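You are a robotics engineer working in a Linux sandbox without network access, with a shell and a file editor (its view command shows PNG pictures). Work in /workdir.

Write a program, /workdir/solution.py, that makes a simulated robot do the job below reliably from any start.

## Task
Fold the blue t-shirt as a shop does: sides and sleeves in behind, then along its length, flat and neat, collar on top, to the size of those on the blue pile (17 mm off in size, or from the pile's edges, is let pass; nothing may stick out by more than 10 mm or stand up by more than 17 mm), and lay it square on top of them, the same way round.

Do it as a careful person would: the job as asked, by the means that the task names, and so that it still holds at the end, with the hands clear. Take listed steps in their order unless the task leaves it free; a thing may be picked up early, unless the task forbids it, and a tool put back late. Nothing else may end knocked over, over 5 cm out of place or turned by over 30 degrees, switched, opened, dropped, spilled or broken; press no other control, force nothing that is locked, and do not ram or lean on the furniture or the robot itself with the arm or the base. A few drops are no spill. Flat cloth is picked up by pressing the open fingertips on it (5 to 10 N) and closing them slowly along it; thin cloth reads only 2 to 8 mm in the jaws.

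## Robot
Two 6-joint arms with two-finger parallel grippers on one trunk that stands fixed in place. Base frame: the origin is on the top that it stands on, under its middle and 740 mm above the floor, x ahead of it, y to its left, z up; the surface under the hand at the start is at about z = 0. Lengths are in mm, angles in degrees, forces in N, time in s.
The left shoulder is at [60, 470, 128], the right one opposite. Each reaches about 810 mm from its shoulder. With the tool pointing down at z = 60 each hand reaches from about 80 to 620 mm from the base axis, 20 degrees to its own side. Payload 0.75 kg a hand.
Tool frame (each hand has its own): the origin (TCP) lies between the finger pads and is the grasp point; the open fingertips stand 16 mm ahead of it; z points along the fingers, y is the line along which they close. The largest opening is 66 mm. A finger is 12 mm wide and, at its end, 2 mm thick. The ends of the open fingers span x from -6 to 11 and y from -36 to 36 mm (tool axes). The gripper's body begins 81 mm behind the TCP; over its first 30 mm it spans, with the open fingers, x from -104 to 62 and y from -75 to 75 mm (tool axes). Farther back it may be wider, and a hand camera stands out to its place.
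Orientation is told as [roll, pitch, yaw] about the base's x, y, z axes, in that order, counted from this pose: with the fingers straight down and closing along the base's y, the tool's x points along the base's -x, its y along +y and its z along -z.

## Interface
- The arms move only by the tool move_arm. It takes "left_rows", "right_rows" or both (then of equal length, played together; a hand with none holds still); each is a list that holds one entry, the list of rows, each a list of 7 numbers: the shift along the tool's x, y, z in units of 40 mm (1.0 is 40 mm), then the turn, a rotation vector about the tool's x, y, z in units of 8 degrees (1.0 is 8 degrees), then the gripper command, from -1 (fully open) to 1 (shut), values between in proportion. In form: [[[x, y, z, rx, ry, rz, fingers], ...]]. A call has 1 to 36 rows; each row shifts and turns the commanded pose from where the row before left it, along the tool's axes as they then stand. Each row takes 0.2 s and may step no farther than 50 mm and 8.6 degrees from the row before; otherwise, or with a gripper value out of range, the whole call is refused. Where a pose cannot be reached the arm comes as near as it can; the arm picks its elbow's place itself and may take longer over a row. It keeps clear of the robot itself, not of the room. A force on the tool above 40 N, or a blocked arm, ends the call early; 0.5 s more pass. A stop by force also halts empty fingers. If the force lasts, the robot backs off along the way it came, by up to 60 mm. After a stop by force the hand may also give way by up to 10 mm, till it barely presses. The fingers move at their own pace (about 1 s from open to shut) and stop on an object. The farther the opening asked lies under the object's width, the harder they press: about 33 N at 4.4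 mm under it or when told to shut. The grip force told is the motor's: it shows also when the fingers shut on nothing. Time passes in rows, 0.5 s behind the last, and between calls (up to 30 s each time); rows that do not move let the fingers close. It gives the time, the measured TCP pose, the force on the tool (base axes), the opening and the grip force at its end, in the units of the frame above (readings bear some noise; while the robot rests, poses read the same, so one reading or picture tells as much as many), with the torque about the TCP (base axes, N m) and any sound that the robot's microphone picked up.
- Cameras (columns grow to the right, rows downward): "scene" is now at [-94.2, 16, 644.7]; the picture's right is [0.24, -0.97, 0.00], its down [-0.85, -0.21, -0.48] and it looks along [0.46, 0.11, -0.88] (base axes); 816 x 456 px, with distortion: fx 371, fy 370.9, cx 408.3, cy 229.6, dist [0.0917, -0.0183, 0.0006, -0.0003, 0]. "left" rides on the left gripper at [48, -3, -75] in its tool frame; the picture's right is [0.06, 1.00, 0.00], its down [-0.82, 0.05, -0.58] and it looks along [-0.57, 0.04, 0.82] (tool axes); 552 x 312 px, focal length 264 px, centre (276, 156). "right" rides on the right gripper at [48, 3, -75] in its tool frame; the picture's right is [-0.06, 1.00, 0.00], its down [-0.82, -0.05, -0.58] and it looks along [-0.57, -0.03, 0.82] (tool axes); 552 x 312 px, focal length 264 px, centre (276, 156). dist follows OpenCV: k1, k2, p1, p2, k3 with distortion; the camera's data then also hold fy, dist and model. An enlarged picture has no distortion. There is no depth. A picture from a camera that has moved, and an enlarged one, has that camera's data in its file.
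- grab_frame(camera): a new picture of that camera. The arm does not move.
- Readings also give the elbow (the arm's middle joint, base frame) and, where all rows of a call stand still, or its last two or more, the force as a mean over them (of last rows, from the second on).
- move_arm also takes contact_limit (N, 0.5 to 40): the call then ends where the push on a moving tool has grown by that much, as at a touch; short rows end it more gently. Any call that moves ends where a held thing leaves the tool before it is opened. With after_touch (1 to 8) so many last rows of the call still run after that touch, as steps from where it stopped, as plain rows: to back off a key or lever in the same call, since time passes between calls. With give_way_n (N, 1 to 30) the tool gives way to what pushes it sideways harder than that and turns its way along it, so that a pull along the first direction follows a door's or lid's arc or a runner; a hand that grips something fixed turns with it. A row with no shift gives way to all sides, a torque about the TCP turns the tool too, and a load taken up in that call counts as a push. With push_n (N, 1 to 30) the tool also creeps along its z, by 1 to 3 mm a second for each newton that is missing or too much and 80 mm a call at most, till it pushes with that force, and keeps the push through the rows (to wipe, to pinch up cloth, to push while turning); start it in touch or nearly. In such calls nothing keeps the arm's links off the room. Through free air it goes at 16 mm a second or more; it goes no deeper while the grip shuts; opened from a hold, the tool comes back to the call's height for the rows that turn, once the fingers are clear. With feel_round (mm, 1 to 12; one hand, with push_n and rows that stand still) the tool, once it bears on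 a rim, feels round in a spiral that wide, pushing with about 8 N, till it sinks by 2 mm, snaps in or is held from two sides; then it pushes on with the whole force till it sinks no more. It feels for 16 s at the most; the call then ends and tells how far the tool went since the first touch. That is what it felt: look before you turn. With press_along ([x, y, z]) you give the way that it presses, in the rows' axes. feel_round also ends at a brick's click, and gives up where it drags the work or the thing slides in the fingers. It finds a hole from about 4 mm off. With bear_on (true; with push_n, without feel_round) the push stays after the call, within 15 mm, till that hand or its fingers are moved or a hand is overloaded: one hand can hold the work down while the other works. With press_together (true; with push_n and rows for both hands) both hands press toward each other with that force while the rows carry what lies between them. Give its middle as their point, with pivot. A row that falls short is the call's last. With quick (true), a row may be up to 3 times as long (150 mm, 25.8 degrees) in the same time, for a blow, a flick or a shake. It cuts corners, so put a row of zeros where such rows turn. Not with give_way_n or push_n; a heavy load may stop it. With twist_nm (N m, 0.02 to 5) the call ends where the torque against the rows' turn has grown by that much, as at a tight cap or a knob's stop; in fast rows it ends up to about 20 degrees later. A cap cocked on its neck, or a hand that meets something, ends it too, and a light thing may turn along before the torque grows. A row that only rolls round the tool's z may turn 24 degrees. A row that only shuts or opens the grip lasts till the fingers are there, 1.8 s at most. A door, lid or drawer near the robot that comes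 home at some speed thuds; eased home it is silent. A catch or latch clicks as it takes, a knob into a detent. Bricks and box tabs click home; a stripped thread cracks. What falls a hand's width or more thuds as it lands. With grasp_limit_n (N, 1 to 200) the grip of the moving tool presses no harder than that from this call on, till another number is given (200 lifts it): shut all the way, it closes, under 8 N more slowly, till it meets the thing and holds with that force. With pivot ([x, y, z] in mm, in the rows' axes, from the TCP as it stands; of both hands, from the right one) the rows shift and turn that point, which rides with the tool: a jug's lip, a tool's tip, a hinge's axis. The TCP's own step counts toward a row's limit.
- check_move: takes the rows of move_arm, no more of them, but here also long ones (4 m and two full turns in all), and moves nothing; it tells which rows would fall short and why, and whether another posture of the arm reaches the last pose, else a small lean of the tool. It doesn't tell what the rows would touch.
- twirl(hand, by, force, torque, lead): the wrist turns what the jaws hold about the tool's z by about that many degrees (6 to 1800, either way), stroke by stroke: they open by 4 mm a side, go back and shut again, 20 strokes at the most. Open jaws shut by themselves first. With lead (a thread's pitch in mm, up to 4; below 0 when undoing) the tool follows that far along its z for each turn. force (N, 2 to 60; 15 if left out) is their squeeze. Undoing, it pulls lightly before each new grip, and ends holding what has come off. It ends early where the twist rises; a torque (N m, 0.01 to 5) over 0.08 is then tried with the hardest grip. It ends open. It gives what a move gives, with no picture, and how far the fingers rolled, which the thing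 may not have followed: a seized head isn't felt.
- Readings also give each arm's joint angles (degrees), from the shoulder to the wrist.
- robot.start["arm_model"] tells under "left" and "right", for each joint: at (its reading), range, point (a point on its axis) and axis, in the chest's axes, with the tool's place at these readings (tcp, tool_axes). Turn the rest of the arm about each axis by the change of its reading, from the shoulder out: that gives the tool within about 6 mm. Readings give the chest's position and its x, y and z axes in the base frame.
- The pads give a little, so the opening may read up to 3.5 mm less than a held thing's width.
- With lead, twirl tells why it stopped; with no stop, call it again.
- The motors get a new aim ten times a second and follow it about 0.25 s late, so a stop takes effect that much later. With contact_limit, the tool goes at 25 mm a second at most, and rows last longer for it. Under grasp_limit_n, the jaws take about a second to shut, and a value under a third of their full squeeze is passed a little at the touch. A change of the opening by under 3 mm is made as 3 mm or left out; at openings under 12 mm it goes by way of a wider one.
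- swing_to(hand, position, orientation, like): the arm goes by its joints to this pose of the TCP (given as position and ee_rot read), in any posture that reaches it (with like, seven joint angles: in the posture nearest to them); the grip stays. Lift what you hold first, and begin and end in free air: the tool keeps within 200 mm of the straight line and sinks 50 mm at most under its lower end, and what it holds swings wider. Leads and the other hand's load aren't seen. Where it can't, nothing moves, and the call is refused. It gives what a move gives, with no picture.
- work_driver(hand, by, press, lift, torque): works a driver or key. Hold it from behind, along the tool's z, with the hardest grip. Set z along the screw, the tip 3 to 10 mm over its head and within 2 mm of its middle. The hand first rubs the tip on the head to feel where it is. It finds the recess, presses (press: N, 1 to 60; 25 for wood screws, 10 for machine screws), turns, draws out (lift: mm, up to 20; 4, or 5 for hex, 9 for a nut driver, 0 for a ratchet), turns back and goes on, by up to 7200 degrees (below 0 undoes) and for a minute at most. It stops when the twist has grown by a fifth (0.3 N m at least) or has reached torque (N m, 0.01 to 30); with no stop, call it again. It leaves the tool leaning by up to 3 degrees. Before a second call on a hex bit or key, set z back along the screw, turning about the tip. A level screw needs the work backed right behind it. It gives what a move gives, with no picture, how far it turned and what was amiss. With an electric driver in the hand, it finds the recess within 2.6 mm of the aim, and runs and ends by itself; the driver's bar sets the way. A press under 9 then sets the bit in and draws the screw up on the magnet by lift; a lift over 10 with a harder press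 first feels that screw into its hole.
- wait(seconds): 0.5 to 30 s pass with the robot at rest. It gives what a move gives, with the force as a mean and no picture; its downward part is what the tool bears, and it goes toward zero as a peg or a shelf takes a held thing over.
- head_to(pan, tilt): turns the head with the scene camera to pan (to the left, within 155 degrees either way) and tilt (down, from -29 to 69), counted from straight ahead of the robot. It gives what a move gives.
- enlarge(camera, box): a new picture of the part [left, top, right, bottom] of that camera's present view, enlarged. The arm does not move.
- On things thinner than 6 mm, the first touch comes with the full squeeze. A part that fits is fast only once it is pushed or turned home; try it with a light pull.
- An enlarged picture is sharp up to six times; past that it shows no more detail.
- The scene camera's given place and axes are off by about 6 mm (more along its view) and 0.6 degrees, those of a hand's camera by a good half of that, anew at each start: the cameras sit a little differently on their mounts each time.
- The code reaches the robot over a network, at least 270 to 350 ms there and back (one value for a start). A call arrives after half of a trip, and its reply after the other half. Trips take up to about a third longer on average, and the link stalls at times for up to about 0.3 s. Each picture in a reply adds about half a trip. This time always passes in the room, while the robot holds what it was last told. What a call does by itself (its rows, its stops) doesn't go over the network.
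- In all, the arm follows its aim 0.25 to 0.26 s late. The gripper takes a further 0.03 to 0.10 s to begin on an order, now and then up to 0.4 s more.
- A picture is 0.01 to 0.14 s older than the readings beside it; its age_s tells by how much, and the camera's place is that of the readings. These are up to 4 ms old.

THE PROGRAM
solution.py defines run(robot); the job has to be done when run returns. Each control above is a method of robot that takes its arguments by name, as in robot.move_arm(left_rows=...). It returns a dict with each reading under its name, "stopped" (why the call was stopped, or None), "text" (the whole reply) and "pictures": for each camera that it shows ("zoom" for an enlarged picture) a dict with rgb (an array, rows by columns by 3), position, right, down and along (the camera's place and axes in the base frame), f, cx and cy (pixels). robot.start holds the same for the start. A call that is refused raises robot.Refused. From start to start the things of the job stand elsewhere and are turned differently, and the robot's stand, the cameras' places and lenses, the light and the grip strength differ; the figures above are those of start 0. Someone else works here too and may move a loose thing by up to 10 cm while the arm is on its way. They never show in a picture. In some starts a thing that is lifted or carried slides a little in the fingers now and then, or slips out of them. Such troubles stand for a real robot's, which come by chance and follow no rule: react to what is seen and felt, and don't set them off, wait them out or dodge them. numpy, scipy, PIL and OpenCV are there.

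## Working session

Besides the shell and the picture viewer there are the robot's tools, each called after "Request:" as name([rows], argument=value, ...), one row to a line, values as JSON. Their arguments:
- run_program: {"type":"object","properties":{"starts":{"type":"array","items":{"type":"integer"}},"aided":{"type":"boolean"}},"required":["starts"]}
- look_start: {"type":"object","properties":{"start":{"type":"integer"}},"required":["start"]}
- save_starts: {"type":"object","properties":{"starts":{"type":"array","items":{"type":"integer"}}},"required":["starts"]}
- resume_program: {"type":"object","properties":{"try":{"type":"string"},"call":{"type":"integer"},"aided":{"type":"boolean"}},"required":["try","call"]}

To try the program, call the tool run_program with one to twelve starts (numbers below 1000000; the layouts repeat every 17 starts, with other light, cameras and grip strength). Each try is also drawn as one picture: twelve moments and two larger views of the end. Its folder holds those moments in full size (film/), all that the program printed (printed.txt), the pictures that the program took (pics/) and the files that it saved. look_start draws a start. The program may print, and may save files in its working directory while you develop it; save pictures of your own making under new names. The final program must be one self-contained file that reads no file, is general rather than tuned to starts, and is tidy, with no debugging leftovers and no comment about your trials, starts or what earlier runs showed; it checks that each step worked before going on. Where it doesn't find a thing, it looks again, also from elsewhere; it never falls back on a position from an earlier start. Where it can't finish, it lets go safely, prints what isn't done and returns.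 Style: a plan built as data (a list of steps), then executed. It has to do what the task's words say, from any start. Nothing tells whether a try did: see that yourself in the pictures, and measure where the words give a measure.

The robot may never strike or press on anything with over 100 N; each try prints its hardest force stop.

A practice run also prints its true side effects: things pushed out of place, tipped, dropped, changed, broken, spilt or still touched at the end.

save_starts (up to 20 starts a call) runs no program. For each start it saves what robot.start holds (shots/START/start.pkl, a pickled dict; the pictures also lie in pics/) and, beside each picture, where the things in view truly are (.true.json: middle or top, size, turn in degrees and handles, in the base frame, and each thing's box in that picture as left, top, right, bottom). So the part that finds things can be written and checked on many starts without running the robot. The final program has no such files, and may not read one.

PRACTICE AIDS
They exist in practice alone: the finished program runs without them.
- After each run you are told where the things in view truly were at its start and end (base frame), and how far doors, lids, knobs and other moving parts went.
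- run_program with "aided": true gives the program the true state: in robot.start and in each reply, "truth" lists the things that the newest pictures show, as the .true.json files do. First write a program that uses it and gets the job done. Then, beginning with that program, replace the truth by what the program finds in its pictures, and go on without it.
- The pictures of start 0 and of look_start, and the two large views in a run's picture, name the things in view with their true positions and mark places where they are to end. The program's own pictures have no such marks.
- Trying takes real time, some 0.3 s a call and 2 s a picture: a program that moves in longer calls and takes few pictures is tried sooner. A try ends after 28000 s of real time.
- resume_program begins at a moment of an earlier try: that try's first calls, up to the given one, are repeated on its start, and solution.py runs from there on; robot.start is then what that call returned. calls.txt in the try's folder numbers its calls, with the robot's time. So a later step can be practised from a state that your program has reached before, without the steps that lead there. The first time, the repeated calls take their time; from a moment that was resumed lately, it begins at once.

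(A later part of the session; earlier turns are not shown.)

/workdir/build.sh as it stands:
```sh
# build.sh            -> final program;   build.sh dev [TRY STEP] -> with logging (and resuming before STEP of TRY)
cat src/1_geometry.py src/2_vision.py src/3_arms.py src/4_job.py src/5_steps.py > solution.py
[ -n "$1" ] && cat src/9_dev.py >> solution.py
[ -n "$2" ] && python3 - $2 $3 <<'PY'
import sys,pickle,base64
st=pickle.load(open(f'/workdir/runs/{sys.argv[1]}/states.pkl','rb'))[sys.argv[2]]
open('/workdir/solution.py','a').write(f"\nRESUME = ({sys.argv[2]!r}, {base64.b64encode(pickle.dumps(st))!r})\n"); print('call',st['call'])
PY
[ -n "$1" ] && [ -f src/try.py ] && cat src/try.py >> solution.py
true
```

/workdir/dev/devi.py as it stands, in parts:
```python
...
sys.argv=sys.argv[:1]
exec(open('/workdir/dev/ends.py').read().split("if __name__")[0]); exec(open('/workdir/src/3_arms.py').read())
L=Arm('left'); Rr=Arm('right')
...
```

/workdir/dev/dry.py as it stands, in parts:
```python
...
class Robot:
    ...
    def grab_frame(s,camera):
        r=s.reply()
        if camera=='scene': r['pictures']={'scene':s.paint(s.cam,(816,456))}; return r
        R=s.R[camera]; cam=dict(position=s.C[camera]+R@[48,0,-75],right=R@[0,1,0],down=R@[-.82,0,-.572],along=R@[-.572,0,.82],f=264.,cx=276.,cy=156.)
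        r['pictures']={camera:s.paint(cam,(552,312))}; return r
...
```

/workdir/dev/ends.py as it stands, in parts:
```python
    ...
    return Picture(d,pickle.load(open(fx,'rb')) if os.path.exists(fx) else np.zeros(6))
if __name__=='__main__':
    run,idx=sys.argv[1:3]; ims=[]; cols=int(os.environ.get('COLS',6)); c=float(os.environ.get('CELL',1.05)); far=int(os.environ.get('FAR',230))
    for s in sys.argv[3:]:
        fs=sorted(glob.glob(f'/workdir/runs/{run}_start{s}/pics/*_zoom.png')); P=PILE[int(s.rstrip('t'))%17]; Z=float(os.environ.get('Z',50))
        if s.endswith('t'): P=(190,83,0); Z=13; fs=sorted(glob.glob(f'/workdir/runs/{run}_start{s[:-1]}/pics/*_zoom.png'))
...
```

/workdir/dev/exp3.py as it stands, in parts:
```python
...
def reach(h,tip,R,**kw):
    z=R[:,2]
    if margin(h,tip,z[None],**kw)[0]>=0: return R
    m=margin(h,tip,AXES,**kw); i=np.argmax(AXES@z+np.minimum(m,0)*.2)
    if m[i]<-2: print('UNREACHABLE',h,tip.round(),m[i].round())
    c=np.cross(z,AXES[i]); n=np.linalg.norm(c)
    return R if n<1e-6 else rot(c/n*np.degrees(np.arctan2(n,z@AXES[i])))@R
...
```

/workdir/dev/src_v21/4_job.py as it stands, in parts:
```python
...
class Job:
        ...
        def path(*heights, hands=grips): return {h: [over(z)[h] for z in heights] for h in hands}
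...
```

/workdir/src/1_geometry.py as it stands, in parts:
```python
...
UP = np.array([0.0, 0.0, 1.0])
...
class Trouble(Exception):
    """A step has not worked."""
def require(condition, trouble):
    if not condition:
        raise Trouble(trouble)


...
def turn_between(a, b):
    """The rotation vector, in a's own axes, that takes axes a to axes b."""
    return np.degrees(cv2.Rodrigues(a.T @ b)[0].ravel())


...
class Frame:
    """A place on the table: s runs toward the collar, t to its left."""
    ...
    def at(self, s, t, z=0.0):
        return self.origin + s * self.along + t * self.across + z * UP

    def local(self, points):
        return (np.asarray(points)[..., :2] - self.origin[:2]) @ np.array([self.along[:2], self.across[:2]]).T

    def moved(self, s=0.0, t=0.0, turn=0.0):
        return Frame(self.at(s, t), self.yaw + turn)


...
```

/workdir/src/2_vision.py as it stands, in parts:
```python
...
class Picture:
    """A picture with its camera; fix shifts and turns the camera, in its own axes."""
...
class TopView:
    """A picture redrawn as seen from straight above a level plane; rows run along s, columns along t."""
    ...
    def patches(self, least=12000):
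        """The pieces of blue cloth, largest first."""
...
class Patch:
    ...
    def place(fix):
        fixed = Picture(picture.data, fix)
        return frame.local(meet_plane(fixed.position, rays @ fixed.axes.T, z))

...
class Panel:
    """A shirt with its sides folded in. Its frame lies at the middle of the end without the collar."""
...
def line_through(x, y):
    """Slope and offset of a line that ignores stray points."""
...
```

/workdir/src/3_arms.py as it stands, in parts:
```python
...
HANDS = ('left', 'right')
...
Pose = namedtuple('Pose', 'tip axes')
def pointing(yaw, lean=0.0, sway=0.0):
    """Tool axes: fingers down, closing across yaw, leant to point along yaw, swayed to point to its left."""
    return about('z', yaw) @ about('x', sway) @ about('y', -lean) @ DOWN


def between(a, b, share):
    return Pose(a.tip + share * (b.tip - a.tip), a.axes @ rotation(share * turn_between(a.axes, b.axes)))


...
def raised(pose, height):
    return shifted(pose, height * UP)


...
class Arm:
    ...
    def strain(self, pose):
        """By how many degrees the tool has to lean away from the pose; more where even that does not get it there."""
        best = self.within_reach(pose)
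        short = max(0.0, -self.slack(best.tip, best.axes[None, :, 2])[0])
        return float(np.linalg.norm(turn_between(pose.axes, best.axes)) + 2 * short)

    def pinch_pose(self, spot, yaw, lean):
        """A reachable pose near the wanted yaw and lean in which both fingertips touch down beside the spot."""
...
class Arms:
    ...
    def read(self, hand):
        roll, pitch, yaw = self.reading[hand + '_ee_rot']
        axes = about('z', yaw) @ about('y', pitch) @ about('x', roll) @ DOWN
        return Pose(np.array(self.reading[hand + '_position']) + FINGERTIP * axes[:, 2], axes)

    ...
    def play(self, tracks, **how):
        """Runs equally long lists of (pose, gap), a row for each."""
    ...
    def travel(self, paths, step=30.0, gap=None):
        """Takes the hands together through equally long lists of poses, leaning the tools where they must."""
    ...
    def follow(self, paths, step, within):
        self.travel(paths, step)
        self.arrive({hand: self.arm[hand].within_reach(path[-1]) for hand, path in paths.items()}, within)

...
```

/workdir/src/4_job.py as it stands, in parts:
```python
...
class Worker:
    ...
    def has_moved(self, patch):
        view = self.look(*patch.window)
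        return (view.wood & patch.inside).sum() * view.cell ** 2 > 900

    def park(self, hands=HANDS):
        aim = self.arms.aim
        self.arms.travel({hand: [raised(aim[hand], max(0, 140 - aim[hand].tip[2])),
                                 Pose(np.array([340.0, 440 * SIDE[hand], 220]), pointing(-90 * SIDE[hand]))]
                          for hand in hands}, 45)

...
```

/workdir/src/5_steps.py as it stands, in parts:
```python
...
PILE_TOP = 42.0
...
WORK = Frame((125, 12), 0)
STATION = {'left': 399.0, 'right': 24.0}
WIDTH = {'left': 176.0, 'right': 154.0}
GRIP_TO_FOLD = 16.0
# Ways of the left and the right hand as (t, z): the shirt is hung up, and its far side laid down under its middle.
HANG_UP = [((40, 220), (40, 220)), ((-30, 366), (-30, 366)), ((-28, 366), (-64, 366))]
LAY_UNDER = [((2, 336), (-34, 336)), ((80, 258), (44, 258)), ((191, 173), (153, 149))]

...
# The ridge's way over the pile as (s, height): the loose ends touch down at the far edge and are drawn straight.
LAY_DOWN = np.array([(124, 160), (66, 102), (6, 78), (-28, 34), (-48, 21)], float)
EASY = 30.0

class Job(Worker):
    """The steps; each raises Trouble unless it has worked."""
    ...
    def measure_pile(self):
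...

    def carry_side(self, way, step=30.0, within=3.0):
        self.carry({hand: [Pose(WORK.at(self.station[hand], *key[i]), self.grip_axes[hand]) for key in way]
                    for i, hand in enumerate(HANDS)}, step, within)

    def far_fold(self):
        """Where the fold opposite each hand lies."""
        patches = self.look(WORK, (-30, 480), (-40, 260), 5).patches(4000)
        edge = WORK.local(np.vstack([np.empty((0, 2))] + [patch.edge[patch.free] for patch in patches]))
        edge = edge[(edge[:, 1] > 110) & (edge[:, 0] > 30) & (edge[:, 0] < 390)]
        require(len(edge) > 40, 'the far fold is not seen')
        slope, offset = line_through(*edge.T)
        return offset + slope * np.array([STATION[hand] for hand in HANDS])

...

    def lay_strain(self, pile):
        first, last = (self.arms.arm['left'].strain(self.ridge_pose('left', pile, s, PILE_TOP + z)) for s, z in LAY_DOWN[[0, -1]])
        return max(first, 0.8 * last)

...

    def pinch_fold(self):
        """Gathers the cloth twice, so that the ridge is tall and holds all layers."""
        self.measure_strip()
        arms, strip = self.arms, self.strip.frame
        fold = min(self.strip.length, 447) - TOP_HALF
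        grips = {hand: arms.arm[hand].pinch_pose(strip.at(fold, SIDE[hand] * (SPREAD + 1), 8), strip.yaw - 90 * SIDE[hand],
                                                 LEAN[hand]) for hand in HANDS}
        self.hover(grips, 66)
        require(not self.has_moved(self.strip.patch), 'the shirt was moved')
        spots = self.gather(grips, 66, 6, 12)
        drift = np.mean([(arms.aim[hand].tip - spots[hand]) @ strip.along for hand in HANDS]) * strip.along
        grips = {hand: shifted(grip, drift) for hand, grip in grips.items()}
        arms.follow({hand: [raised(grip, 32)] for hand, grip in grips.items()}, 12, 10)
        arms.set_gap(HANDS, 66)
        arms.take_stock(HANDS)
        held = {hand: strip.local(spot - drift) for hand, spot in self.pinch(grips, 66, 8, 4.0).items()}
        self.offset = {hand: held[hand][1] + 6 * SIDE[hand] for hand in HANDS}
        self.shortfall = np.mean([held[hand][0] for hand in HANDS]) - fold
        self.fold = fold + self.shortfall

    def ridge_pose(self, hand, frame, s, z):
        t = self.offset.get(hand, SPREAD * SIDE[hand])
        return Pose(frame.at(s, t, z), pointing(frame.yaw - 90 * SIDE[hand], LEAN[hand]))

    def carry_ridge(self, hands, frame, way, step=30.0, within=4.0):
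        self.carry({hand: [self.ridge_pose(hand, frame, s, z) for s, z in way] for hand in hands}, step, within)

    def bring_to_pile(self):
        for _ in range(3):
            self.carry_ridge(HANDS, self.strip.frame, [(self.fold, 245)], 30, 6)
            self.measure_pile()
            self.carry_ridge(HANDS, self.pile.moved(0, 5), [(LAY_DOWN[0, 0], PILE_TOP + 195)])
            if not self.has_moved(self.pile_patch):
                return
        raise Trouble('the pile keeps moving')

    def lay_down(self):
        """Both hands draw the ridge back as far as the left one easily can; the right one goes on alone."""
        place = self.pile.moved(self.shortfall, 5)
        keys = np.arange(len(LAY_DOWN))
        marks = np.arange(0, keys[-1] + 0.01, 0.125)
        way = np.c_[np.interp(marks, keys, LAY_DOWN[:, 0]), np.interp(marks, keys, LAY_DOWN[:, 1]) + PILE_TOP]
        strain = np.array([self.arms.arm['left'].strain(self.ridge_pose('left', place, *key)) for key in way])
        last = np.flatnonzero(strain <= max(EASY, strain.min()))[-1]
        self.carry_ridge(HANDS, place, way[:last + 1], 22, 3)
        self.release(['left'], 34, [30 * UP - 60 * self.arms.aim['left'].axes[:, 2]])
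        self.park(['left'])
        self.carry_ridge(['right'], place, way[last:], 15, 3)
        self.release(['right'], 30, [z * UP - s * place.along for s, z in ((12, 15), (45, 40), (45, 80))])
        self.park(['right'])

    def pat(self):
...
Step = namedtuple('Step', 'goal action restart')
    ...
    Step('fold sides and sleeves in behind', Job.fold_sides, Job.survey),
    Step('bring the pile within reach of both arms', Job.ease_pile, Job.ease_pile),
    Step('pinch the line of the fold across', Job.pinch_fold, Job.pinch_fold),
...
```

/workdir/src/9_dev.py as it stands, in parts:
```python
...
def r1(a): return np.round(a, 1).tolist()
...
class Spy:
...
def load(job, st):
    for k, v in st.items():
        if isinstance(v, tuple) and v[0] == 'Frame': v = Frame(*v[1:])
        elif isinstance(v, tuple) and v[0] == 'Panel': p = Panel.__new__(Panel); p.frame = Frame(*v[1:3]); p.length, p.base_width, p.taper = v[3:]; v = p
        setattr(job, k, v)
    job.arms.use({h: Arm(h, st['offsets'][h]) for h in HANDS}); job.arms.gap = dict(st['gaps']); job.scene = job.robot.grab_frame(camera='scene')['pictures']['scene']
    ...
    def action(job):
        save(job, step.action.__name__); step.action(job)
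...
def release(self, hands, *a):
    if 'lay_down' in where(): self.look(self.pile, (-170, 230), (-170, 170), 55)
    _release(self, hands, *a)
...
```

View /tmp/t.png

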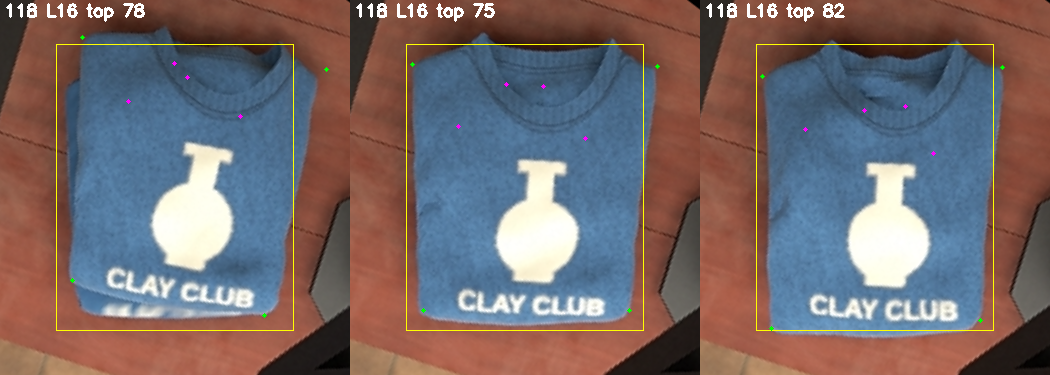

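```bash
cd /workdir; python3 - <<'EOF'
p='/workdir/src/5_steps.py'; s=open(p).read()
a,b=s.index("    def lay_strain"),s.index("    def pinch_fold")
s=s[:a]+'''    def strain(self, pile, s, height):
        return self.arms.arm['left'].strain(self.ridge_pose('left', pile, s, PILE_TOP + height))

    def nudge_pile(self):
        """Pushes the pile a little to the left if its far edge lies out of the left arm's reach."""
        self.measure_pile()
        self.home = self.home or self.pile
        for _ in range(3):
            pile = self.pile
            room = NUDGE_LIMIT - np.linalg.norm(pile.origin - self.home.origin)
            print('PILE', r1(pile.origin[:2]), round(pile.yaw), round(self.strain(pile, *LAY_DOWN[0])), round(room))
            if self.strain(pile, *LAY_DOWN[0]) < 36 or room < 5:
                break
            push = min(room / 0.8, 32)
            way = [Pose(pile.at(88, t - 104, z), pointing(pile.yaw + 90, 15))
                   for t, z in ((-30, 140), (-30, 40), (-30, 10), (push, 10))]
            self.arms.travel({'right': way[:1]}, 45, 0)
            for pose in way[1:]:
                self.arms.follow({'right': [pose]}, 10, 3)
            self.arms.travel({'right': [way[2], way[0]]}, 20)
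            self.park(['right'])
            self.measure_pile()
        require(self.strain(self.pile, *LAY_DOWN[0]) < 60, 'the pile lies out of reach')

'''+s[b:]
s=s.replace("Job.ease_pile, Job.ease_pile","Job.nudge_pile, Job.nudge_pile")
s=s.replace("WIDTH = {'left': 176.0, 'right': 154.0}","WIDTH = {'left': 176.0, 'right': 162.0}")
s=s.replace("HANG_UP = [((40, 220), (40, 220)), ((-30, 366), (-30, 366)), ((-28, 366), (-64, 366))]","HANG_UP = [((56, 220), (56, 220)), ((-14, 366), (-14, 366)), ((-20, 366), (-48, 366))]")
s=s.replace("LAY_UNDER = [((2, 336), (-34, 336)), ((80, 258), (44, 258)), ((191, 173), (153, 149))]","LAY_UNDER = [((10, 336), (-18, 336)), ((88, 258), (60, 258)), ((191, 173), (161, 157))]")
s=s.replace("LAY_DOWN = np.array([(124, 160), (66, 102), (6, 78), (-28, 34), (-48, 21)], float)\nEASY = 30.0","LAY_DOWN = np.array([(116, 160), (76, 136), (42, 124), (24, 94), (-28, 36), (-52, 21)], float)\nMOST_STRAIN, NUDGE_LIMIT = 44.0, 40.0")
a,b=s.index("    def bring_to_pile"),s.index("        self.release(['left'], 34")
s=s[:a]+'''    def plan_lay(self):
        """The ridge's way as (s, t, z), and the last place on it to which the left hand can go along."""
        keys = np.arange(len(LAY_DOWN))
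        s, height = (np.interp(np.arange(0, keys[-1] + 0.01, 0.25), keys, column) for column in LAY_DOWN.T)
        s += self.shortfall
        last = max([0] + [i for i in range(len(s)) if self.strain(self.pile, s[i], height[i]) <= MOST_STRAIN])
        # Drawn by the right hand alone, the collar end strays to the right.
        lead = min(10.0, 0.4 * (s[last] - s[-1]))
        return np.c_[s, 7 + np.interp(s, (s[-1], 20), (0, lead)), PILE_TOP + height], last

    def bring_to_pile(self):
        for _ in range(3):
            self.carry_ridge(HANDS, self.strip.frame, [(self.fold, 0, 245)], 30, 6)
            self.measure_pile()
            self.carry_ridge(HANDS, self.pile, [self.plan_lay()[0][0] + 35 * UP])
            if not self.has_moved(self.pile_patch):
                return
        raise Trouble('the pile keeps moving')

    def lay_down(self):
        """Both hands draw the ridge back as far as the left one can; the right one wipes it over."""
        way, last = self.plan_lay()
        self.carry_ridge(HANDS, self.pile, way[:last + 1], 22, 3)
'''+s[b:]
s=s.replace("self.carry_ridge(['right'], place, way[last:], 15, 3)","self.carry_ridge(['right'], self.pile, way[last:], 15, 3)").replace("s * place.along","s * self.pile.along")
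s=s.replace("[self.ridge_pose(hand, frame, s, z) for s, z in way]","[self.ridge_pose(hand, frame.moved(0, t), s, z) for s, t, z in way]")
s=s.replace("self.ridge_pose('left', pile, s, PILE_TOP + height))","self.ridge_pose('left', pile.moved(0, 7), s, PILE_TOP + height))")
open(p,'w').write(s)
EOF
cat > src/try.py <<'EOF'
def again(self):
    top = lambda: [t for t in self.robot.grab_frame(camera='scene')['truth'] if t['name'] == 'blue t-shirt'][0]['top_z']
    a = top(); Job.pat(self); b = top()
    arms, pile = self.arms, self.pile
    yaw = pile.yaw + (180 if pile.origin[0] < 175 else 0)
    spots = [pile.at(s, t * (-1) ** row, PILE_TOP + 3) for row, s in enumerate((55, 12, -31, -74, -98)) for t in (-55, 0, 55)]
    poses = [arms.arm['right'].pinch_pose(spot, yaw, 0) for spot in spots]
    arms.travel({'right': [raised(poses[0], 120), raised(poses[0], 60)]}, 45, 28)
    track = [arms.aim['right']]
    for pose in poses:
        last, over = track[-1], raised(pose, 60)
        rows = int(max(np.linalg.norm(over.tip - last.tip) / 40, np.linalg.norm(turn_between(last.axes, over.axes)) / 6)) + 1
        track += [between(last, over, (row + 1) / rows) for row in range(rows)]
        track += [raised(pose, height) for height in (60, 30, 12, 0, 0, 30, 60)]
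    arms.play({'right': [(pose, 28) for pose in track[1:]]})
    self.park(['right']); print('top', a, b, top())
again.__name__ = 'pat'
PLAN = [Step(s.goal, again, None) if s.action.__name__ == 'pat' else s for s in PLAN]
EOF
sh build.sh dev; python3 dev/dry.py 0 1 3 5 12 14 16 2>&1 | grep -v -E "^ *(File|raise|return|a =|top =|\^|~|Trace|step|_run)" | tail -30
```

```text
===== 3
PILE [108.8, -233.1] -4 0 40
===== 5
PILE [169.4, -254.9] -24 30 40
===== 12
PILE [263.9, -302.8] -24 134 40
PILE [263.9, -302.8] -24 134 40
PILE [263.9, -302.8] -24 134 40
Could not bring the pile within reach of both arms: the pile lies out of reach.
PILE [263.9, -302.8] -24 134 40
PILE [263.9, -302.8] -24 134 40
PILE [263.9, -302.8] -24 134 40
Could not bring the pile within reach of both arms: the pile lies out of reach.
PILE [263.9, -302.8] -24 134 40
PILE [263.9, -302.8] -24 134 40
PILE [263.9, -302.8] -24 134 40
Could not bring the pile within reach of both arms: the pile lies out of reach.
PILE [263.9, -302.8] -24 134 40
PILE [263.9, -302.8] -24 134 40
PILE [263.9, -302.8] -24 134 40
Could not bring the pile within reach of both arms: the pile lies out of reach.
PILE [263.9, -302.8] -24 134 40
PILE [263.9, -302.8] -24 134 40
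PILE [263.9, -302.8] -24 134 40
Could not bring the pile within reach of both arms: the pile lies out of reach.
Not done: bring the pile within reach of both arms; pinch the line of the fold across; lift it and bring it to the pile; lay it on the pile, collar on top; pat it flat; see that it lies square and neat.
===== 14
PILE [90.7, -187.0] 0 0 40
===== 16
PILE [70.3, -219.9] 18 18 40
```

Request:
run_program(starts=[114,119,120,122,123,125,126,129,131,132,133,135], aided=true)

```text
start 114: the program ran to its end; ended at 300 s after 143 calls; force stops 0; side effects: none; picture: runs/029_start114/film.png
truly, at the start (base frame, mm): blue t-shirt middle [271.0, 131.0, 2.0], its own corners (two of the hem, then the upper outer ends) [[1.0, 222.0, 2.0], [99.0, -96.0, 2.0], [455.0, -77.0, 3.0], [305.0, 405.0, 2.0]], the middle of its top edge [465.0, 190.0, 2.0], 100% lying open; folded blue t-shirt middle [263.0, -305.0, 31.0], turned -114.0 degrees; folded blue t-shirt middle [268.0, -311.0, 10.0], turned -117.0 degrees
truly, at the end (base frame, mm): blue t-shirt middle [261.0, -269.0, 53.0], its own corners (two of the hem, then the upper outer ends) [[356.0, -264.0, 50.0], [326.0, -320.0, 52.0], [306.0, -202.0, 56.0], [320.0, -296.0, 50.0]], the middle of its top edge [374.0, -267.0, 46.0], 26% lying open; folded blue t-shirt middle [272.0, -274.0, 31.0], turned -90.0 degrees; folded blue t-shirt middle [283.0, -282.0, 10.0], turned -93.0 degrees
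PILE [257.2, -307.1] -24 134 40
PILE [263.5, -292.8] -11 58 24
PILE [267.0, -278.6] 0 25 10
top 77.0 71.0 68.0

start 119: the program ran to its end; ended at 280 s after 125 calls; force stops 0; side effects: none; picture: runs/029_start119/film.png
truly, at the start (base frame, mm): blue t-shirt middle [290.0, 169.0, 2.0], its own corners (two of the hem, then the upper outer ends) [[40.0, 306.0, 2.0], [80.0, -24.0, 2.0], [434.0, -68.0, 3.0], [374.0, 433.0, 3.0]], the middle of its top edge [491.0, 193.0, 2.0], 100% lying open; folded blue t-shirt middle [136.0, -213.0, 31.0], turned -72.0 degrees; folded blue t-shirt middle [150.0, -214.0, 10.0], turned -74.0 degrees
truly, at the end (base frame, mm): blue t-shirt middle [123.0, -215.0, 52.0], its own corners (two of the hem, then the upper outer ends) [[204.0, -156.0, 46.0], [220.0, -213.0, 48.0], [153.0, -145.0, 58.0], [182.0, -260.0, 52.0]], the middle of its top edge [235.0, -177.0, 43.0], 28% lying open; folded blue t-shirt middle [136.0, -213.0, 31.0], turned -72.0 degrees; folded blue t-shirt middle [150.0, -214.0, 10.0], turned -74.0 degrees
PILE [125.9, -213.6] 19 0 40
top 83.0 72.0 72.0

start 120: the program ran to its end; ended at 284 s after 129 calls; force stops 0; side effects: none; picture: runs/029_start120/film.png
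truly, at the start (base frame, mm): blue t-shirt middle [291.0, 87.0, 2.0], its own corners (two of the hem, then the upper outer ends) [[37.0, 216.0, 2.0], [87.0, -113.0, 2.0], [443.0, -145.0, 3.0], [366.0, 354.0, 3.0]], the middle of its top edge [492.0, 118.0, 2.0], 100% lying open; folded blue t-shirt middle [253.0, -287.0, 31.0], turned -92.0 degrees; folded blue t-shirt middle [263.0, -297.0, 10.0], turned -94.0 degrees
truly, at the end (base frame, mm): blue t-shirt middle [236.0, -282.0, 53.0], its own corners (two of the hem, then the upper outer ends) [[332.0, -269.0, 47.0], [335.0, -328.0, 47.0], [281.0, -220.0, 64.0], [267.0, -322.0, 51.0]], the middle of its top edge [352.0, -281.0, 43.0], 26% lying open; folded blue t-shirt middle [252.0, -287.0, 31.0], turned -92.0 degrees; folded blue t-shirt middle [263.0, -297.0, 10.0], turned -94.0 degrees
PILE [250.3, -285.6] -1 25 40
top 79.0 74.0 72.0

start 122: the program ran to its end; ended at 283 s after 127 calls; force stops 0; side effects: none; picture: runs/029_start122/film.png
truly, at the start (base frame, mm): blue t-shirt middle [299.0, 110.0, 2.0], its own corners (two of the hem, then the upper outer ends) [[81.0, 295.0, 2.0], [55.0, -37.0, 2.0], [394.0, -150.0, 3.0], [433.0, 353.0, 3.0]], the middle of its top edge [501.0, 95.0, 2.0], 100% lying open; folded blue t-shirt middle [108.0, -236.0, 31.0], turned -94.0 degrees; folded blue t-shirt middle [117.0, -249.0, 10.0], turned -97.0 degrees
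truly, at the end (base frame, mm): blue t-shirt middle [98.0, -235.0, 53.0], its own corners (two of the hem, then the upper outer ends) [[195.0, -235.0, 54.0], [201.0, -258.0, 46.0], [127.0, -178.0, 60.0], [129.0, -285.0, 52.0]], the middle of its top edge [212.0, -237.0, 46.0], 27% lying open; folded blue t-shirt middle [108.0, -236.0, 31.0], turned -94.0 degrees; folded blue t-shirt middle [117.0, -249.0, 10.0], turned -97.0 degrees
PILE [104.7, -237.5] -4 0 40
top 78.0 73.0 71.0

start 123: the program ran to its end; ended at 271 s after 125 calls; force stops 0; side effects: none; picture: runs/029_start123/film.png
truly, at the start (base frame, mm): blue t-shirt middle [276.0, 220.0, 2.0], its own corners (two of the hem, then the upper outer ends) [[2.0, 301.0, 2.0], [112.0, -14.0, 2.0], [467.0, 20.0, 3.0], [301.0, 496.0, 3.0]], the middle of its top edge [467.0, 287.0, 2.0], 100% lying open; folded blue t-shirt middle [192.0, -231.0, 31.0], turned -89.0 degrees; folded blue t-shirt middle [203.0, -239.0, 10.0], turned -92.0 degrees
truly, at the end (base frame, mm): blue t-shirt middle [177.0, -232.0, 52.0], its own corners (two of the hem, then the upper outer ends) [[278.0, -206.0, 48.0], [268.0, -265.0, 54.0], [225.0, -173.0, 62.0], [197.0, -285.0, 52.0]], the middle of its top edge [293.0, -229.0, 43.0], 28% lying open; folded blue t-shirt middle [192.0, -231.0, 31.0], turned -89.0 degrees; folded blue t-shirt middle [203.0, -239.0, 10.0], turned -92.0 degrees
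PILE [194.5, -229.3] 1 0 40
top 78.0 73.0 69.0

start 125: the program ran to its end; ended at 271 s after 119 calls; force stops 0; side effects: none; picture: runs/029_start125/film.png
truly, at the start (base frame, mm): blue t-shirt middle [293.0, 178.0, 2.0], its own corners (two of the hem, then the upper outer ends) [[46.0, 321.0, 2.0], [79.0, -11.0, 2.0], [431.0, -62.0, 2.0], [383.0, 440.0, 3.0]], the middle of its top edge [495.0, 197.0, 2.0], 100% lying open; folded blue t-shirt middle [214.0, -211.0, 31.0], turned -106.0 degrees; folded blue t-shirt middle [221.0, -222.0, 10.0], turned -108.0 degrees
truly, at the end (base frame, mm): blue t-shirt middle [206.0, -201.0, 53.0], its own corners (two of the hem, then the upper outer ends) [[290.0, -208.0, 48.0], [285.0, -253.0, 46.0], [265.0, -147.0, 57.0], [237.0, -266.0, 52.0]], the middle of its top edge [313.0, -210.0, 43.0], 27% lying open; folded blue t-shirt middle [214.0, -211.0, 31.0], turned -106.0 degrees; folded blue t-shirt middle [221.0, -222.0, 10.0], turned -108.0 degrees
PILE [204.3, -210.6] -16 13 40
top 77.0 70.0 68.0

start 126: the program ran to its end; ended at 263 s after 124 calls; force stops 0; side effects: none; picture: runs/029_start126/film.png
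truly, at the start (base frame, mm): blue t-shirt middle [289.0, 208.0, 2.0], its own corners (two of the hem, then the upper outer ends) [[24.0, 313.0, 2.0], [105.0, -10.0, 2.0], [462.0, -9.0, 3.0], [339.0, 480.0, 3.0]], the middle of its top edge [486.0, 257.0, 2.0], 100% lying open; folded blue t-shirt middle [250.0, -201.0, 31.0], turned -82.0 degrees; folded blue t-shirt middle [264.0, -202.0, 10.0], turned -85.0 degrees
truly, at the end (base frame, mm): blue t-shirt middle [240.0, -197.0, 52.0], its own corners (two of the hem, then the upper outer ends) [[335.0, -175.0, 50.0], [329.0, -198.0, 52.0], [283.0, -130.0, 59.0], [284.0, -237.0, 51.0]], the middle of its top edge [355.0, -186.0, 43.0], 28% lying open; folded blue t-shirt middle [250.0, -201.0, 31.0], turned -82.0 degrees; folded blue t-shirt middle [264.0, -202.0, 10.0], turned -85.0 degrees
PILE [248.9, -202.8] 9 0 40
top 78.0 71.0 68.0

start 129: the program ran to its end; ended at 266 s after 126 calls; force stops 0; side effects: none; picture: runs/029_start129/film.png
truly, at the start (base frame, mm): blue t-shirt middle [284.0, 219.0, 2.0], its own corners (two of the hem, then the upper outer ends) [[12.0, 307.0, 2.0], [114.0, -10.0, 2.0], [470.0, 14.0, 3.0], [316.0, 494.0, 3.0]], the middle of its top edge [477.0, 281.0, 2.0], 100% lying open; folded blue t-shirt middle [212.0, -159.0, 31.0], turned -76.0 degrees; folded blue t-shirt middle [226.0, -158.0, 10.0], turned -79.0 degrees
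truly, at the end (base frame, mm): blue t-shirt middle [208.0, -160.0, 53.0], its own corners (two of the hem, then the upper outer ends) [[290.0, -125.0, 54.0], [308.0, -184.0, 50.0], [259.0, -109.0, 59.0], [259.0, -171.0, 47.0]], the middle of its top edge [319.0, -138.0, 43.0], 30% lying open; folded blue t-shirt middle [212.0, -159.0, 31.0], turned -76.0 degrees; folded blue t-shirt middle [226.0, -158.0, 10.0], turned -79.0 degrees
PILE [208.7, -161.7] 14 0 40
top 80.0 74.0 72.0

start 131: the program ran to its end; ended at 308 s after 145 calls; force stops 0; side effects: none; picture: runs/029_start131/film.png
truly, at the start (base frame, mm): blue t-shirt middle [271.0, 131.0, 2.0], its own corners (two of the hem, then the upper outer ends) [[1.0, 222.0, 2.0], [99.0, -96.0, 2.0], [455.0, -77.0, 3.0], [305.0, 405.0, 2.0]], the middle of its top edge [465.0, 190.0, 2.0], 100% lying open; folded blue t-shirt middle [263.0, -305.0, 31.0], turned -114.0 degrees; folded blue t-shirt middle [268.0, -311.0, 10.0], turned -117.0 degrees
truly, at the end (base frame, mm): blue t-shirt middle [259.0, -279.0, 53.0], its own corners (two of the hem, then the upper outer ends) [[362.0, -269.0, 52.0], [349.0, -329.0, 50.0], [306.0, -223.0, 59.0], [288.0, -327.0, 51.0]], the middle of its top edge [373.0, -283.0, 50.0], 27% lying open; folded blue t-shirt middle [272.0, -276.0, 31.0], turned -91.0 degrees; folded blue t-shirt middle [283.0, -285.0, 10.0], turned -94.0 degrees
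PILE [255.6, -307.4] -24 135 40
PILE [262.2, -294.7] -12 63 26
PILE [265.5, -280.8] -2 27 12
top 77.0 75.0 71.0

start 132: the program ran to its end; ended at 270 s after 122 calls; force stops 0; side effects: none; picture: runs/029_start132/film.png
truly, at the start (base frame, mm): blue t-shirt middle [262.0, 162.0, 2.0], its own corners (two of the hem, then the upper outer ends) [[-14.0, 234.0, 2.0], [106.0, -77.0, 2.0], [460.0, -32.0, 3.0], [277.0, 439.0, 3.0]], the middle of its top edge [451.0, 236.0, 2.0], 100% lying open; folded blue t-shirt middle [160.0, -218.0, 31.0], turned -72.0 degrees; folded blue t-shirt middle [173.0, -218.0, 10.0], turned -75.0 degrees
truly, at the end (base frame, mm): blue t-shirt middle [152.0, -218.0, 53.0], its own corners (two of the hem, then the upper outer ends) [[220.0, -177.0, 56.0], [245.0, -227.0, 49.0], [175.0, -146.0, 59.0], [204.0, -257.0, 50.0]], the middle of its top edge [249.0, -159.0, 43.0], 27% lying open; folded blue t-shirt middle [160.0, -218.0, 31.0], turned -72.0 degrees; folded blue t-shirt middle [173.0, -218.0, 10.0], turned -75.0 degrees
PILE [162.1, -216.9] 18 0 40
top 80.0 71.0 70.0

start 133: the program ran to its end; ended at 263 s after 121 calls; force stops 0; side effects: none; picture: runs/029_start133/film.png
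truly, at the start (base frame, mm): blue t-shirt middle [276.0, 171.0, 2.0], its own corners (two of the hem, then the upper outer ends) [[-4.0, 226.0, 2.0], [134.0, -77.0, 2.0], [485.0, -11.0, 3.0], [275.0, 448.0, 3.0]], the middle of its top edge [460.0, 255.0, 2.0], 100% lying open
truly, at the end (base frame, mm): blue t-shirt middle [73.0, -180.0, 53.0], its own corners (two of the hem, then the upper outer ends) [[157.0, -198.0, 59.0], [153.0, -193.0, 53.0], [119.0, -120.0, 60.0], [117.0, -239.0, 53.0]], the middle of its top edge [186.0, -197.0, 43.0], 26% lying open; folded blue t-shirt middle [89.0, -184.0, 31.0], turned -92.0 degrees; folded blue t-shirt middle [100.0, -194.0, 10.0], turned -94.0 degrees
PILE [82.3, -182.0] -1 0 40
top 90.0 71.0 68.0

start 135: the program ran to its end; ended at 270 s after 123 calls; force stops 0; side effects: none; picture: runs/029_start135/film.png
truly, at the start (base frame, mm): blue t-shirt middle [248.0, 188.0, 2.0], its own corners (two of the hem, then the upper outer ends) [[-29.0, 258.0, 2.0], [94.0, -52.0, 2.0], [447.0, -4.0, 3.0], [261.0, 465.0, 3.0]], the middle of its top edge [436.0, 263.0, 2.0], 100% lying open; folded blue t-shirt middle [72.0, -223.0, 31.0], turned -72.0 degrees; folded blue t-shirt middle [85.0, -224.0, 10.0], turned -74.0 degrees
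truly, at the end (base frame, mm): blue t-shirt middle [61.0, -235.0, 52.0], its own corners (two of the hem, then the upper outer ends) [[149.0, -202.0, 50.0], [161.0, -236.0, 49.0], [98.0, -168.0, 60.0], [123.0, -273.0, 52.0]], the middle of its top edge [173.0, -228.0, 43.0], 27% lying open; folded blue t-shirt middle [71.0, -223.0, 31.0], turned -72.0 degrees; folded blue t-shirt middle [85.0, -224.0, 10.0], turned -74.0 degrees
PILE [74.4, -222.7] 19 19 40
top 80.0 74.0 71.0
```

```bash
cd /workdir; python3 dev/res.py 029; python3 dev/over.py 029
```

```text
114 L12 near-109 far+115 |  +89 -76 | +97 -79 |+104 -83 | c-11 +5 top 68 |  n+139 +7 | -54/21  n+100 +7 | -55/20  n+100 +6 | n+102 +7
119 L0  near-116 far+121 |  +89 -83 | +91 -87 |+101 -91 | c-13 +2 top 72 |  n+131+10 | -49/26  n+113+11 | -58/21  n+106 +5 | n+105 +3
120 L1  near-118 far+115 |  +82 -81 | +84 -84 | +87 -87 | c-16 +4 top 72 |  n+123+11 | -49/21  n +99+12 | -52/20  n +97 +9 | n +99 +9
122 L3  near-110 far+115 |  +83 -89 | +90 -87 | +95 -88 | c-10 +0 top 71 |  n+125 +9 | -51/20  n +98+10 | -52/19  n +99 +7 | n+103 +6
123 L4  near-116 far+115 |  +90 -93 | +86 -94 | +89-100 | c-15 -1 top 69 |  n+120 -5 | -47/20  n+101 +3 | -49/19  n+100 +1 | n+101 +0
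125 L6  near-113 far+122 |  +81 -83 | +96 -86 |+107 -91 | c-10 +7 top 68 |  n+116+16 | -59/20  n +92+33 | -59/18  n +91+33 | n +94+28
126 L7  near-111 far+122 |  +96 -86 | +95 -89 | +97 -98 | c -9 +5 top 68 |  n+127 -5 | -50/21  n+101 +5 | -50/19  n+102 +2 | n+106 +0
129 L10 near-104 far+122 |  +95 -84 |+100 -94 |+101-100 | c -4 -0 top 72 |  n+132 +2 | -54/20  n+111 -5 | -54/20  n+110 -3 | n+108 -5
131 L12 near-110 far+116 |  +86 -87 | +86 -96 | +85-108 | c-13 -3 top 71 |  n+145 +9 | -57/19  n+100 -4 | -57/19  n+100 -5 | n+101 -5
132 L13 near-112 far+120 |  +79 -82 | +94 -83 | +99 -89 | c -8 +2 top 70 |  n+131+26 | -47/19  n+101+25 | -47/20  n +97+29 | n+102+28
133 L14 near-122 far+113 |  +89 -80 | +86 -89 | +87 -98 | c-16 +3 top 68 |  n+148 +5 | -50/23  n+104 +2 | -55/21  n+104 +0 | n +97 -9
135 L16 near-119 far+116 |  +82 -83 | +86 -99 | +89-103 | c-13 -8 top 71 |  n+115+17 | +38/107 n+119+21 | -45/20  n+104-25 | n +95-36
   mean near-113 far+118 |  +87 -84 | +91 -89 | +95 -95 | c-12 +2 top 70
    std near  +5 far  +3 |   +5  +4 |  +5  +6 |  +7  +7 | c +3 +4 top  2
```

View /tmp/t.png

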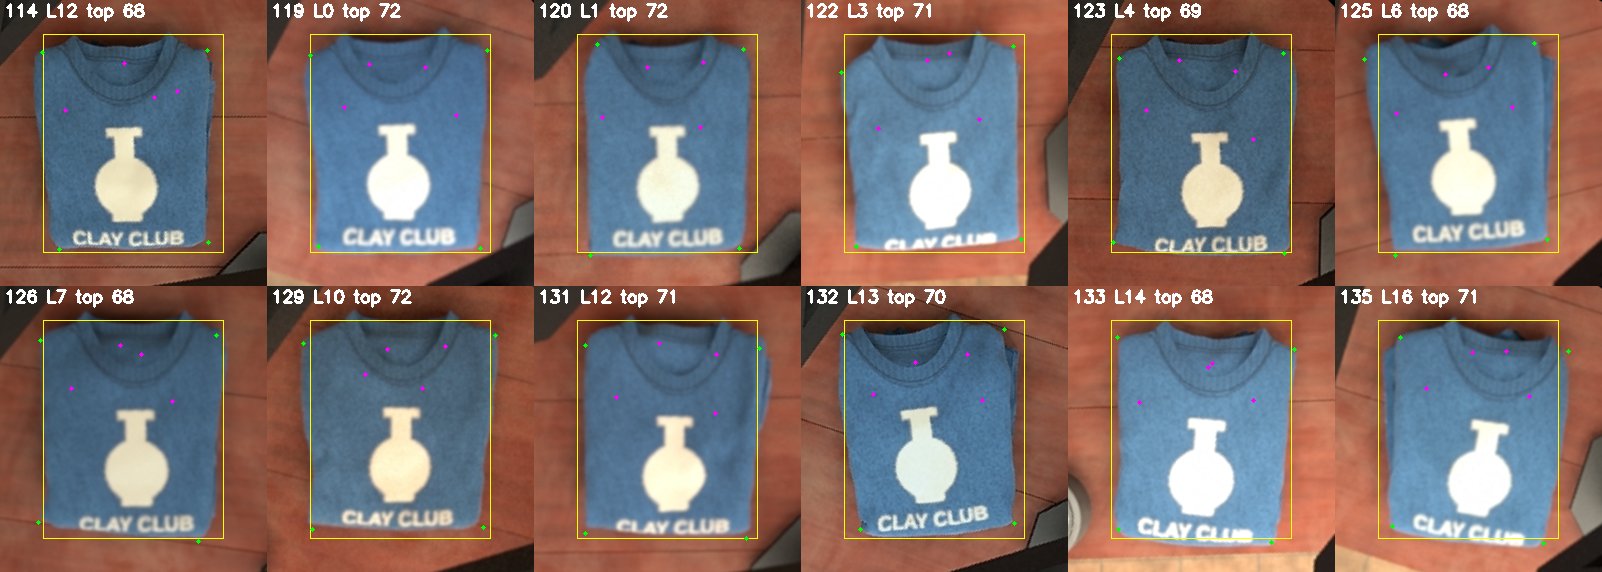

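```bash
cd /workdir; cat > dev/skew3.py <<'EOF'
import sys,pickle,glob,os,numpy as np
exec(open('/workdir/src/1_geometry.py').read()); exec(open('/workdir/src/2_vision.py').read())
A=[];N=[]
for run in sys.argv[1:]:
  for d in sorted(glob.glob(f'/workdir/runs/{run}*/over.pkl')):
    d=os.path.dirname(d); n=int(d.split('start')[1]); raw=pickle.load(open(d+'/raw.pkl','rb')); st=pickle.load(open(d+'/states.pkl','rb'))['end']
    T=[r[3]['truth'] for r in raw if len(r[3].get('truth',[]))>2][-1]; P=max([t for t in T if t['name'].startswith('folded')],key=lambda t:t['centre'][2]); F=Frame(P['centre'],P['yaw']+90); G=Frame(*st['strip'][1:3])
    def shirt(key,i=-1):
        got=[t for r in raw if key in r[1] for t in r[3].get('truth',[]) if t['name']=='blue t-shirt' and r[0] in('enlarge','grab_frame')]; return got[i]
    def nh(S,F): return F.local(np.array(S['neck']))[1], F.local(np.array(S['own_corners'][:2]))[:,1].mean()
    moves=[(i,r) for i,r in enumerate(raw) if r[0]=='move_arm' and r[1].startswith('pinch_fold')]
    closes=[k for k,(i,r) in enumerate(moves) if r[1].endswith('gather') ]
    ds=lambda r:(G.local(r[3]['tips']['left'])-G.local(r[3]['tips']['right']))[0]
    row=[ds(moves[closes[0]-1][1]),ds(moves[closes[0]][1]),ds(moves[closes[1]-1][1]),ds(moves[closes[1]][1]),*nh(shirt('measure_strip'),G),*nh(shirt('bring_to_pile/measure_pile') if any('bring_to_pile/measure_pile' in r[1] and any(t['name']=='blue t-shirt' for t in r[3].get('truth',[])) for r in raw) else shirt('measure_strip'),G),*nh(shirt('bring_to_pile/has_moved'),F),*nh(shirt('lay_down',0),F)]
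    A.append(row); print('%3d L%-2d'%(n,n%17),'ds %+4.1f %+4.1f %+4.1f %+4.1f | strip n%+3.0f h%+3.0f | lift n%+3.0f h%+3.0f | hang n%+3.0f h%+3.0f | lay n%+3.0f h%+3.0f'%tuple(row))
A=np.array(A); y=A[:,-2]-A[:,-1]; print('corr with n-h at lay',[round(np.corrcoef(A[:,i],y)[0,1],2) for i in range(10)]); print('corr with n at lay',[round(np.corrcoef(A[:,i],A[:,-2])[0,1],2) for i in range(10)]); print(A.mean(0).round(1),A.std(0).round(1))
EOF
python3 dev/skew3.py 024 029
```

```text
102 L0  ds -0.5 -0.9 -0.4 -1.0 | strip n -1 h-10 | lift n -0 h-15 | hang n +4 h -9 | lay n+12 h-10
103 L1  ds -0.9 +1.4 +2.3 +3.3 | strip n -2 h -3 | lift n +0 h -1 | hang n -9 h-15 | lay n+11 h +9
104 L2  ds -1.2 -0.0 -1.9 -0.7 | strip n -8 h -4 | lift n -1 h-14 | hang n-11 h-12 | lay n-10 h -5
105 L3  ds -1.8 -2.3 +0.0 -2.0 | strip n +0 h -6 | lift n+11 h -8 | hang n+17 h -2 | lay n+10 h -1
107 L5  ds +1.5 +3.4 +0.7 +4.2 | strip n -4 h -6 | lift n-10 h-15 | hang n -4 h-20 | lay n-12 h-10
110 L8  ds +0.4 -0.5 -2.5 -3.3 | strip n+11 h -6 | lift n +7 h +0 | hang n +5 h -3 | lay n +6 h+10
111 L9  ds +2.3 +3.1 -0.2 +1.5 | strip n +1 h -8 | lift n +3 h-10 | hang n +4 h-15 | lay n+13 h -6
113 L11 ds +0.6 +1.7 +1.3 +1.3 | strip n -3 h-11 | lift n+15 h-18 | hang n+16 h-16 | lay n+19 h-13
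115 L13 ds -0.9 -0.9 -1.6 -0.9 | strip n -5 h -8 | lift n -2 h -4 | hang n +7 h +3 | lay n +8 h +3
116 L14 ds +2.6 +4.5 +0.7 +1.4 | strip n -4 h -7 | lift n +5 h -2 | hang n+10 h +3 | lay n+14 h+10
117 L15 ds +0.5 +2.0 +1.8 +3.0 | strip n -5 h -8 | lift n -2 h-12 | hang n -8 h-17 | lay n +1 h-12
118 L16 ds -1.4 -1.3 -1.1 -2.0 | strip n-10 h-12 | lift n +1 h-12 | hang n+10 h +3 | lay n +5 h -3
114 L12 ds +2.0 +2.5 +0.1 +1.8 | strip n +2 h -9 | lift n+14 h -0 | hang n +7 h-19 | lay n +7 h-15
119 L0  ds +4.2 +1.4 -1.3 -3.9 | strip n +2 h -7 | lift n -1 h -3 | hang n+11 h+11 | lay n+12 h +5
120 L1  ds -0.9 +0.6 +0.7 +3.3 | strip n +9 h -2 | lift n+14 h-15 | hang n+11 h-18 | lay n+12 h -8
122 L3  ds -0.3 +0.1 -1.2 -5.2 | strip n -2 h -9 | lift n+10 h -1 | hang n+10 h +3 | lay n+11 h +0
123 L4  ds +1.2 +0.6 +2.0 -0.7 | strip n -4 h -8 | lift n -8 h-18 | hang n -5 h-14 | lay n +3 h -4
125 L6  ds +1.2 +1.2 +0.2 +2.7 | strip n+10 h -8 | lift n+30 h +1 | hang n+17 h-12 | lay n+34 h +4
126 L7  ds +1.7 +2.4 +1.5 +6.2 | strip n -5 h -2 | lift n -6 h -7 | hang n -6 h -8 | lay n +6 h +5
129 L10 ds +1.8 +2.9 -1.3 +1.2 | strip n +0 h -7 | lift n +3 h-15 | hang n +2 h-12 | lay n -5 h-15
131 L12 ds +3.0 +3.8 +0.9 +1.4 | strip n +1 h -8 | lift n +5 h-18 | hang n+10 h-25 | lay n -4 h-20
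132 L13 ds +1.2 +0.8 +0.0 -2.4 | strip n +5 h-11 | lift n+15 h -9 | hang n+27 h +3 | lay n+26 h -5
133 L14 ds -0.7 -1.0 +0.4 -0.2 | strip n-10 h-13 | lift n-15 h-17 | hang n +5 h -2 | lay n +3 h -7
135 L16 ds -1.0 -2.7 -0.3 -4.6 | strip n-10 h-14 | lift n +1 h-21 | hang n+17 h -5 | lay n+21 h -5
corr with n-h at lay [np.float64(0.05), np.float64(-0.06), np.float64(0.19), np.float64(-0.07), np.float64(0.27), np.float64(-0.52), np.float64(0.61), np.float64(-0.22), np.float64(0.68), np.float64(-0.16)]
corr with n at lay [np.float64(-0.02), np.float64(-0.21), np.float64(0.08), np.float64(-0.2), np.float64(0.38), np.float64(-0.3), np.float64(0.66), np.float64(0.3), np.float64(0.7), np.float64(0.32)]
[ 0.6  0.9  0.   0.2 -1.3 -7.6  3.7 -9.8  6.1 -8.3  8.4 -3.9] [ 1.6  1.9  1.2  2.9  5.8  3.2  9.5  6.9  9.4  9.3 10.4  8.2]
```

```bash
cd /workdir; cat > dev/wid.py <<'EOF'
import sys,pickle,glob,os,numpy as np
runs=sys.argv[1:]; sys.argv=sys.argv[:1]
exec(open('/workdir/dev/ends.py').read().split("if __name__")[0])
exec("WORK=Frame((125,12),0)")
for run in runs:
  A=[]
  for d in sorted(glob.glob(f'/workdir/runs/{run}*/over.pkl')):
    d=os.path.dirname(d); n=int(d.split('start')[1]); raw=pickle.load(open(d+'/raw.pkl','rb')); st=pickle.load(open(d+'/states.pkl','rb'))['end']; G=Frame(*st['strip'][1:3])
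    zs=sorted(glob.glob(d+'/pics/*_zoom.png')); en=[(i,r) for i,r in enumerate(raw) if r[0]=='enlarge']; assert len(zs)==len(en)
    z=[f for f,(i,r) in zip(zs,en) if 'measure_strip' in r[1]][0]; q=Panel(TopView(load(z),G,(-40,480),(-140,140),4,1).patches()[0],G.yaw); ws=[np.ptp(q.edge[abs(q.edge[:,0]-s)<3,1]) for s in (25,120,215,300,385)]
    z,i=[(f,i) for f,(i,r) in zip(zs,en) if 'far_fold' in r[1]][0]; P=TopView(load(z),WORK,(-30,480),(-40,260),5,1).patches(4000); e=WORK.local(np.vstack([p.edge[p.free] for p in P])); e=e[(e[:,1]>110)&(e[:,0]>30)&(e[:,0]<390)]; a,b=line_through(*e.T)
    tips=[r[3]['tips'] for r in raw[:i] if r[0]=='move_arm'][-1]; first=[b+a*s-WORK.local(tips[h])[1]+16 for h,s in (('right',24),('left',399))]
    relaid=sum(1 for r in raw[i:] if r[0]=='move_arm' and 'carry_side' in r[1])>0
    V=Frame(st['pile'][1],st['pile'][2]); p=TopView(Picture(pickle.load(open(d+'/over.pkl','rb'))),V,(-200,160),(-150,150),58,1).patches()[0]; e=V.local(p.edge)
    s0=np.median(e[(abs(e[:,1])<50)&(e[:,0]<0),0]); w=[np.ptp(e[abs(e[:,0]-s0-s)<2,1]) for s in (20,105,185)]
    row=np.r_[first,relaid,ws,q.length,q.skew*170,w]; A.append(row); fmt='first %3.0f %3.0f relaid %.0f | strip %3.0f %3.0f %3.0f %3.0f %3.0f L%3.0f skew%+3.0f | packet %3.0f %3.0f %3.0f'
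    print('%3d L%-2d'%(n,n%17),fmt%tuple(row))
  print('   mean',fmt%tuple(np.mean(A,0))); print('    std',fmt%tuple(np.std(A,0)))
EOF
python3 dev/wid.py 024 029
```

```text
102 L0  first 163 179 relaid 1 | strip 147 160 174 179 178 L440 skew -1 | packet 174 180 195
103 L1  first 161 171 relaid 0 | strip 159 165 173 171 172 L440 skew -6 | packet 168 176 188
104 L2  first 156 176 relaid 0 | strip 158 165 173 177 181 L439 skew-10 | packet 174 179 184
105 L3  first 160 166 relaid 0 | strip 159 161 164 169 174 L438 skew -6 | packet 160 173 182
107 L5  first 157 177 relaid 0 | strip 153 164 176 179 176 L438 skew +0 | packet 168 177 185
110 L8  first 173 179 relaid 1 | strip 147 155 162 165 159 L442 skew -4 | packet 154 168 175
111 L9  first 156 170 relaid 0 | strip 151 160 166 169 166 L434 skew -8 | packet 163 174 176
113 L11 first 162 182 relaid 1 | strip 141 153 167 172 172 L440 skew +0 | packet 165 170 180
115 L13 first 154 173 relaid 0 | strip 148 160 167 173 172 L439 skew +0 | packet 160 171 177
116 L14 first 168 180 relaid 1 | strip 148 162 172 175 177 L440 skew -2 | packet 172 176 186
117 L15 first 151 177 relaid 0 | strip 146 161 172 177 179 L439 skew -1 | packet 173 176 185
118 L16 first 154 182 relaid 1 | strip 143 161 174 176 178 L439 skew+11 | packet 163 184 199
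   mean first 160 176 relaid 0 | strip 150 161 170 174 174 L439 skew -2 | packet 166 175 184
    std first   6   5 relaid 0 | strip   6   3   4   4   6 L  2 skew +5 | packet   6   4   7
114 L12 first 173 181 relaid 1 | strip 153 164 169 174 176 L438 skew -0 | packet 165 176 186
119 L0  first 176 171 relaid 1 | strip 164 167 171 175 172 L443 skew -5 | packet 173 178 191
120 L1  first 166 164 relaid 1 | strip 162 164 168 167 159 L441 skew -9 | packet 163 168 174
122 L3  first 168 179 relaid 1 | strip 161 166 178 178 174 L446 skew -0 | packet 171 177 183
123 L4  first 171 180 relaid 1 | strip 157 168 178 178 172 L443 skew -3 | packet 184 180 188
125 L6  first 167 168 relaid 0 | strip 162 167 168 170 167 L437 skew -8 | packet 164 182 197
126 L7  first 167 180 relaid 1 | strip 149 167 178 178 175 L443 skew -6 | packet 182 184 195
129 L10 first 155 170 relaid 1 | strip 156 171 183 179 171 L444 skew -9 | packet 178 194 202
131 L12 first 172 185 relaid 1 | strip 161 168 179 180 175 L444 skew -7 | packet 173 182 193
132 L13 first 177 167 relaid 1 | strip 167 167 172 171 165 L441 skew -6 | packet 162 177 187
133 L14 first 150 171 relaid 1 | strip 152 161 169 175 179 L440 skew +6 | packet 170 175 186
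135 L16 first 155 168 relaid 1 | strip 146 161 169 175 179 L439 skew -1 | packet 165 185 192
   mean first 166 174 relaid 1 | strip 158 166 174 175 172 L442 skew -4 | packet 171 180 190
    std first   8   7 relaid 0 | strip   6   3   5   4   6 L  3 skew +4 | packet   7   6   7
```

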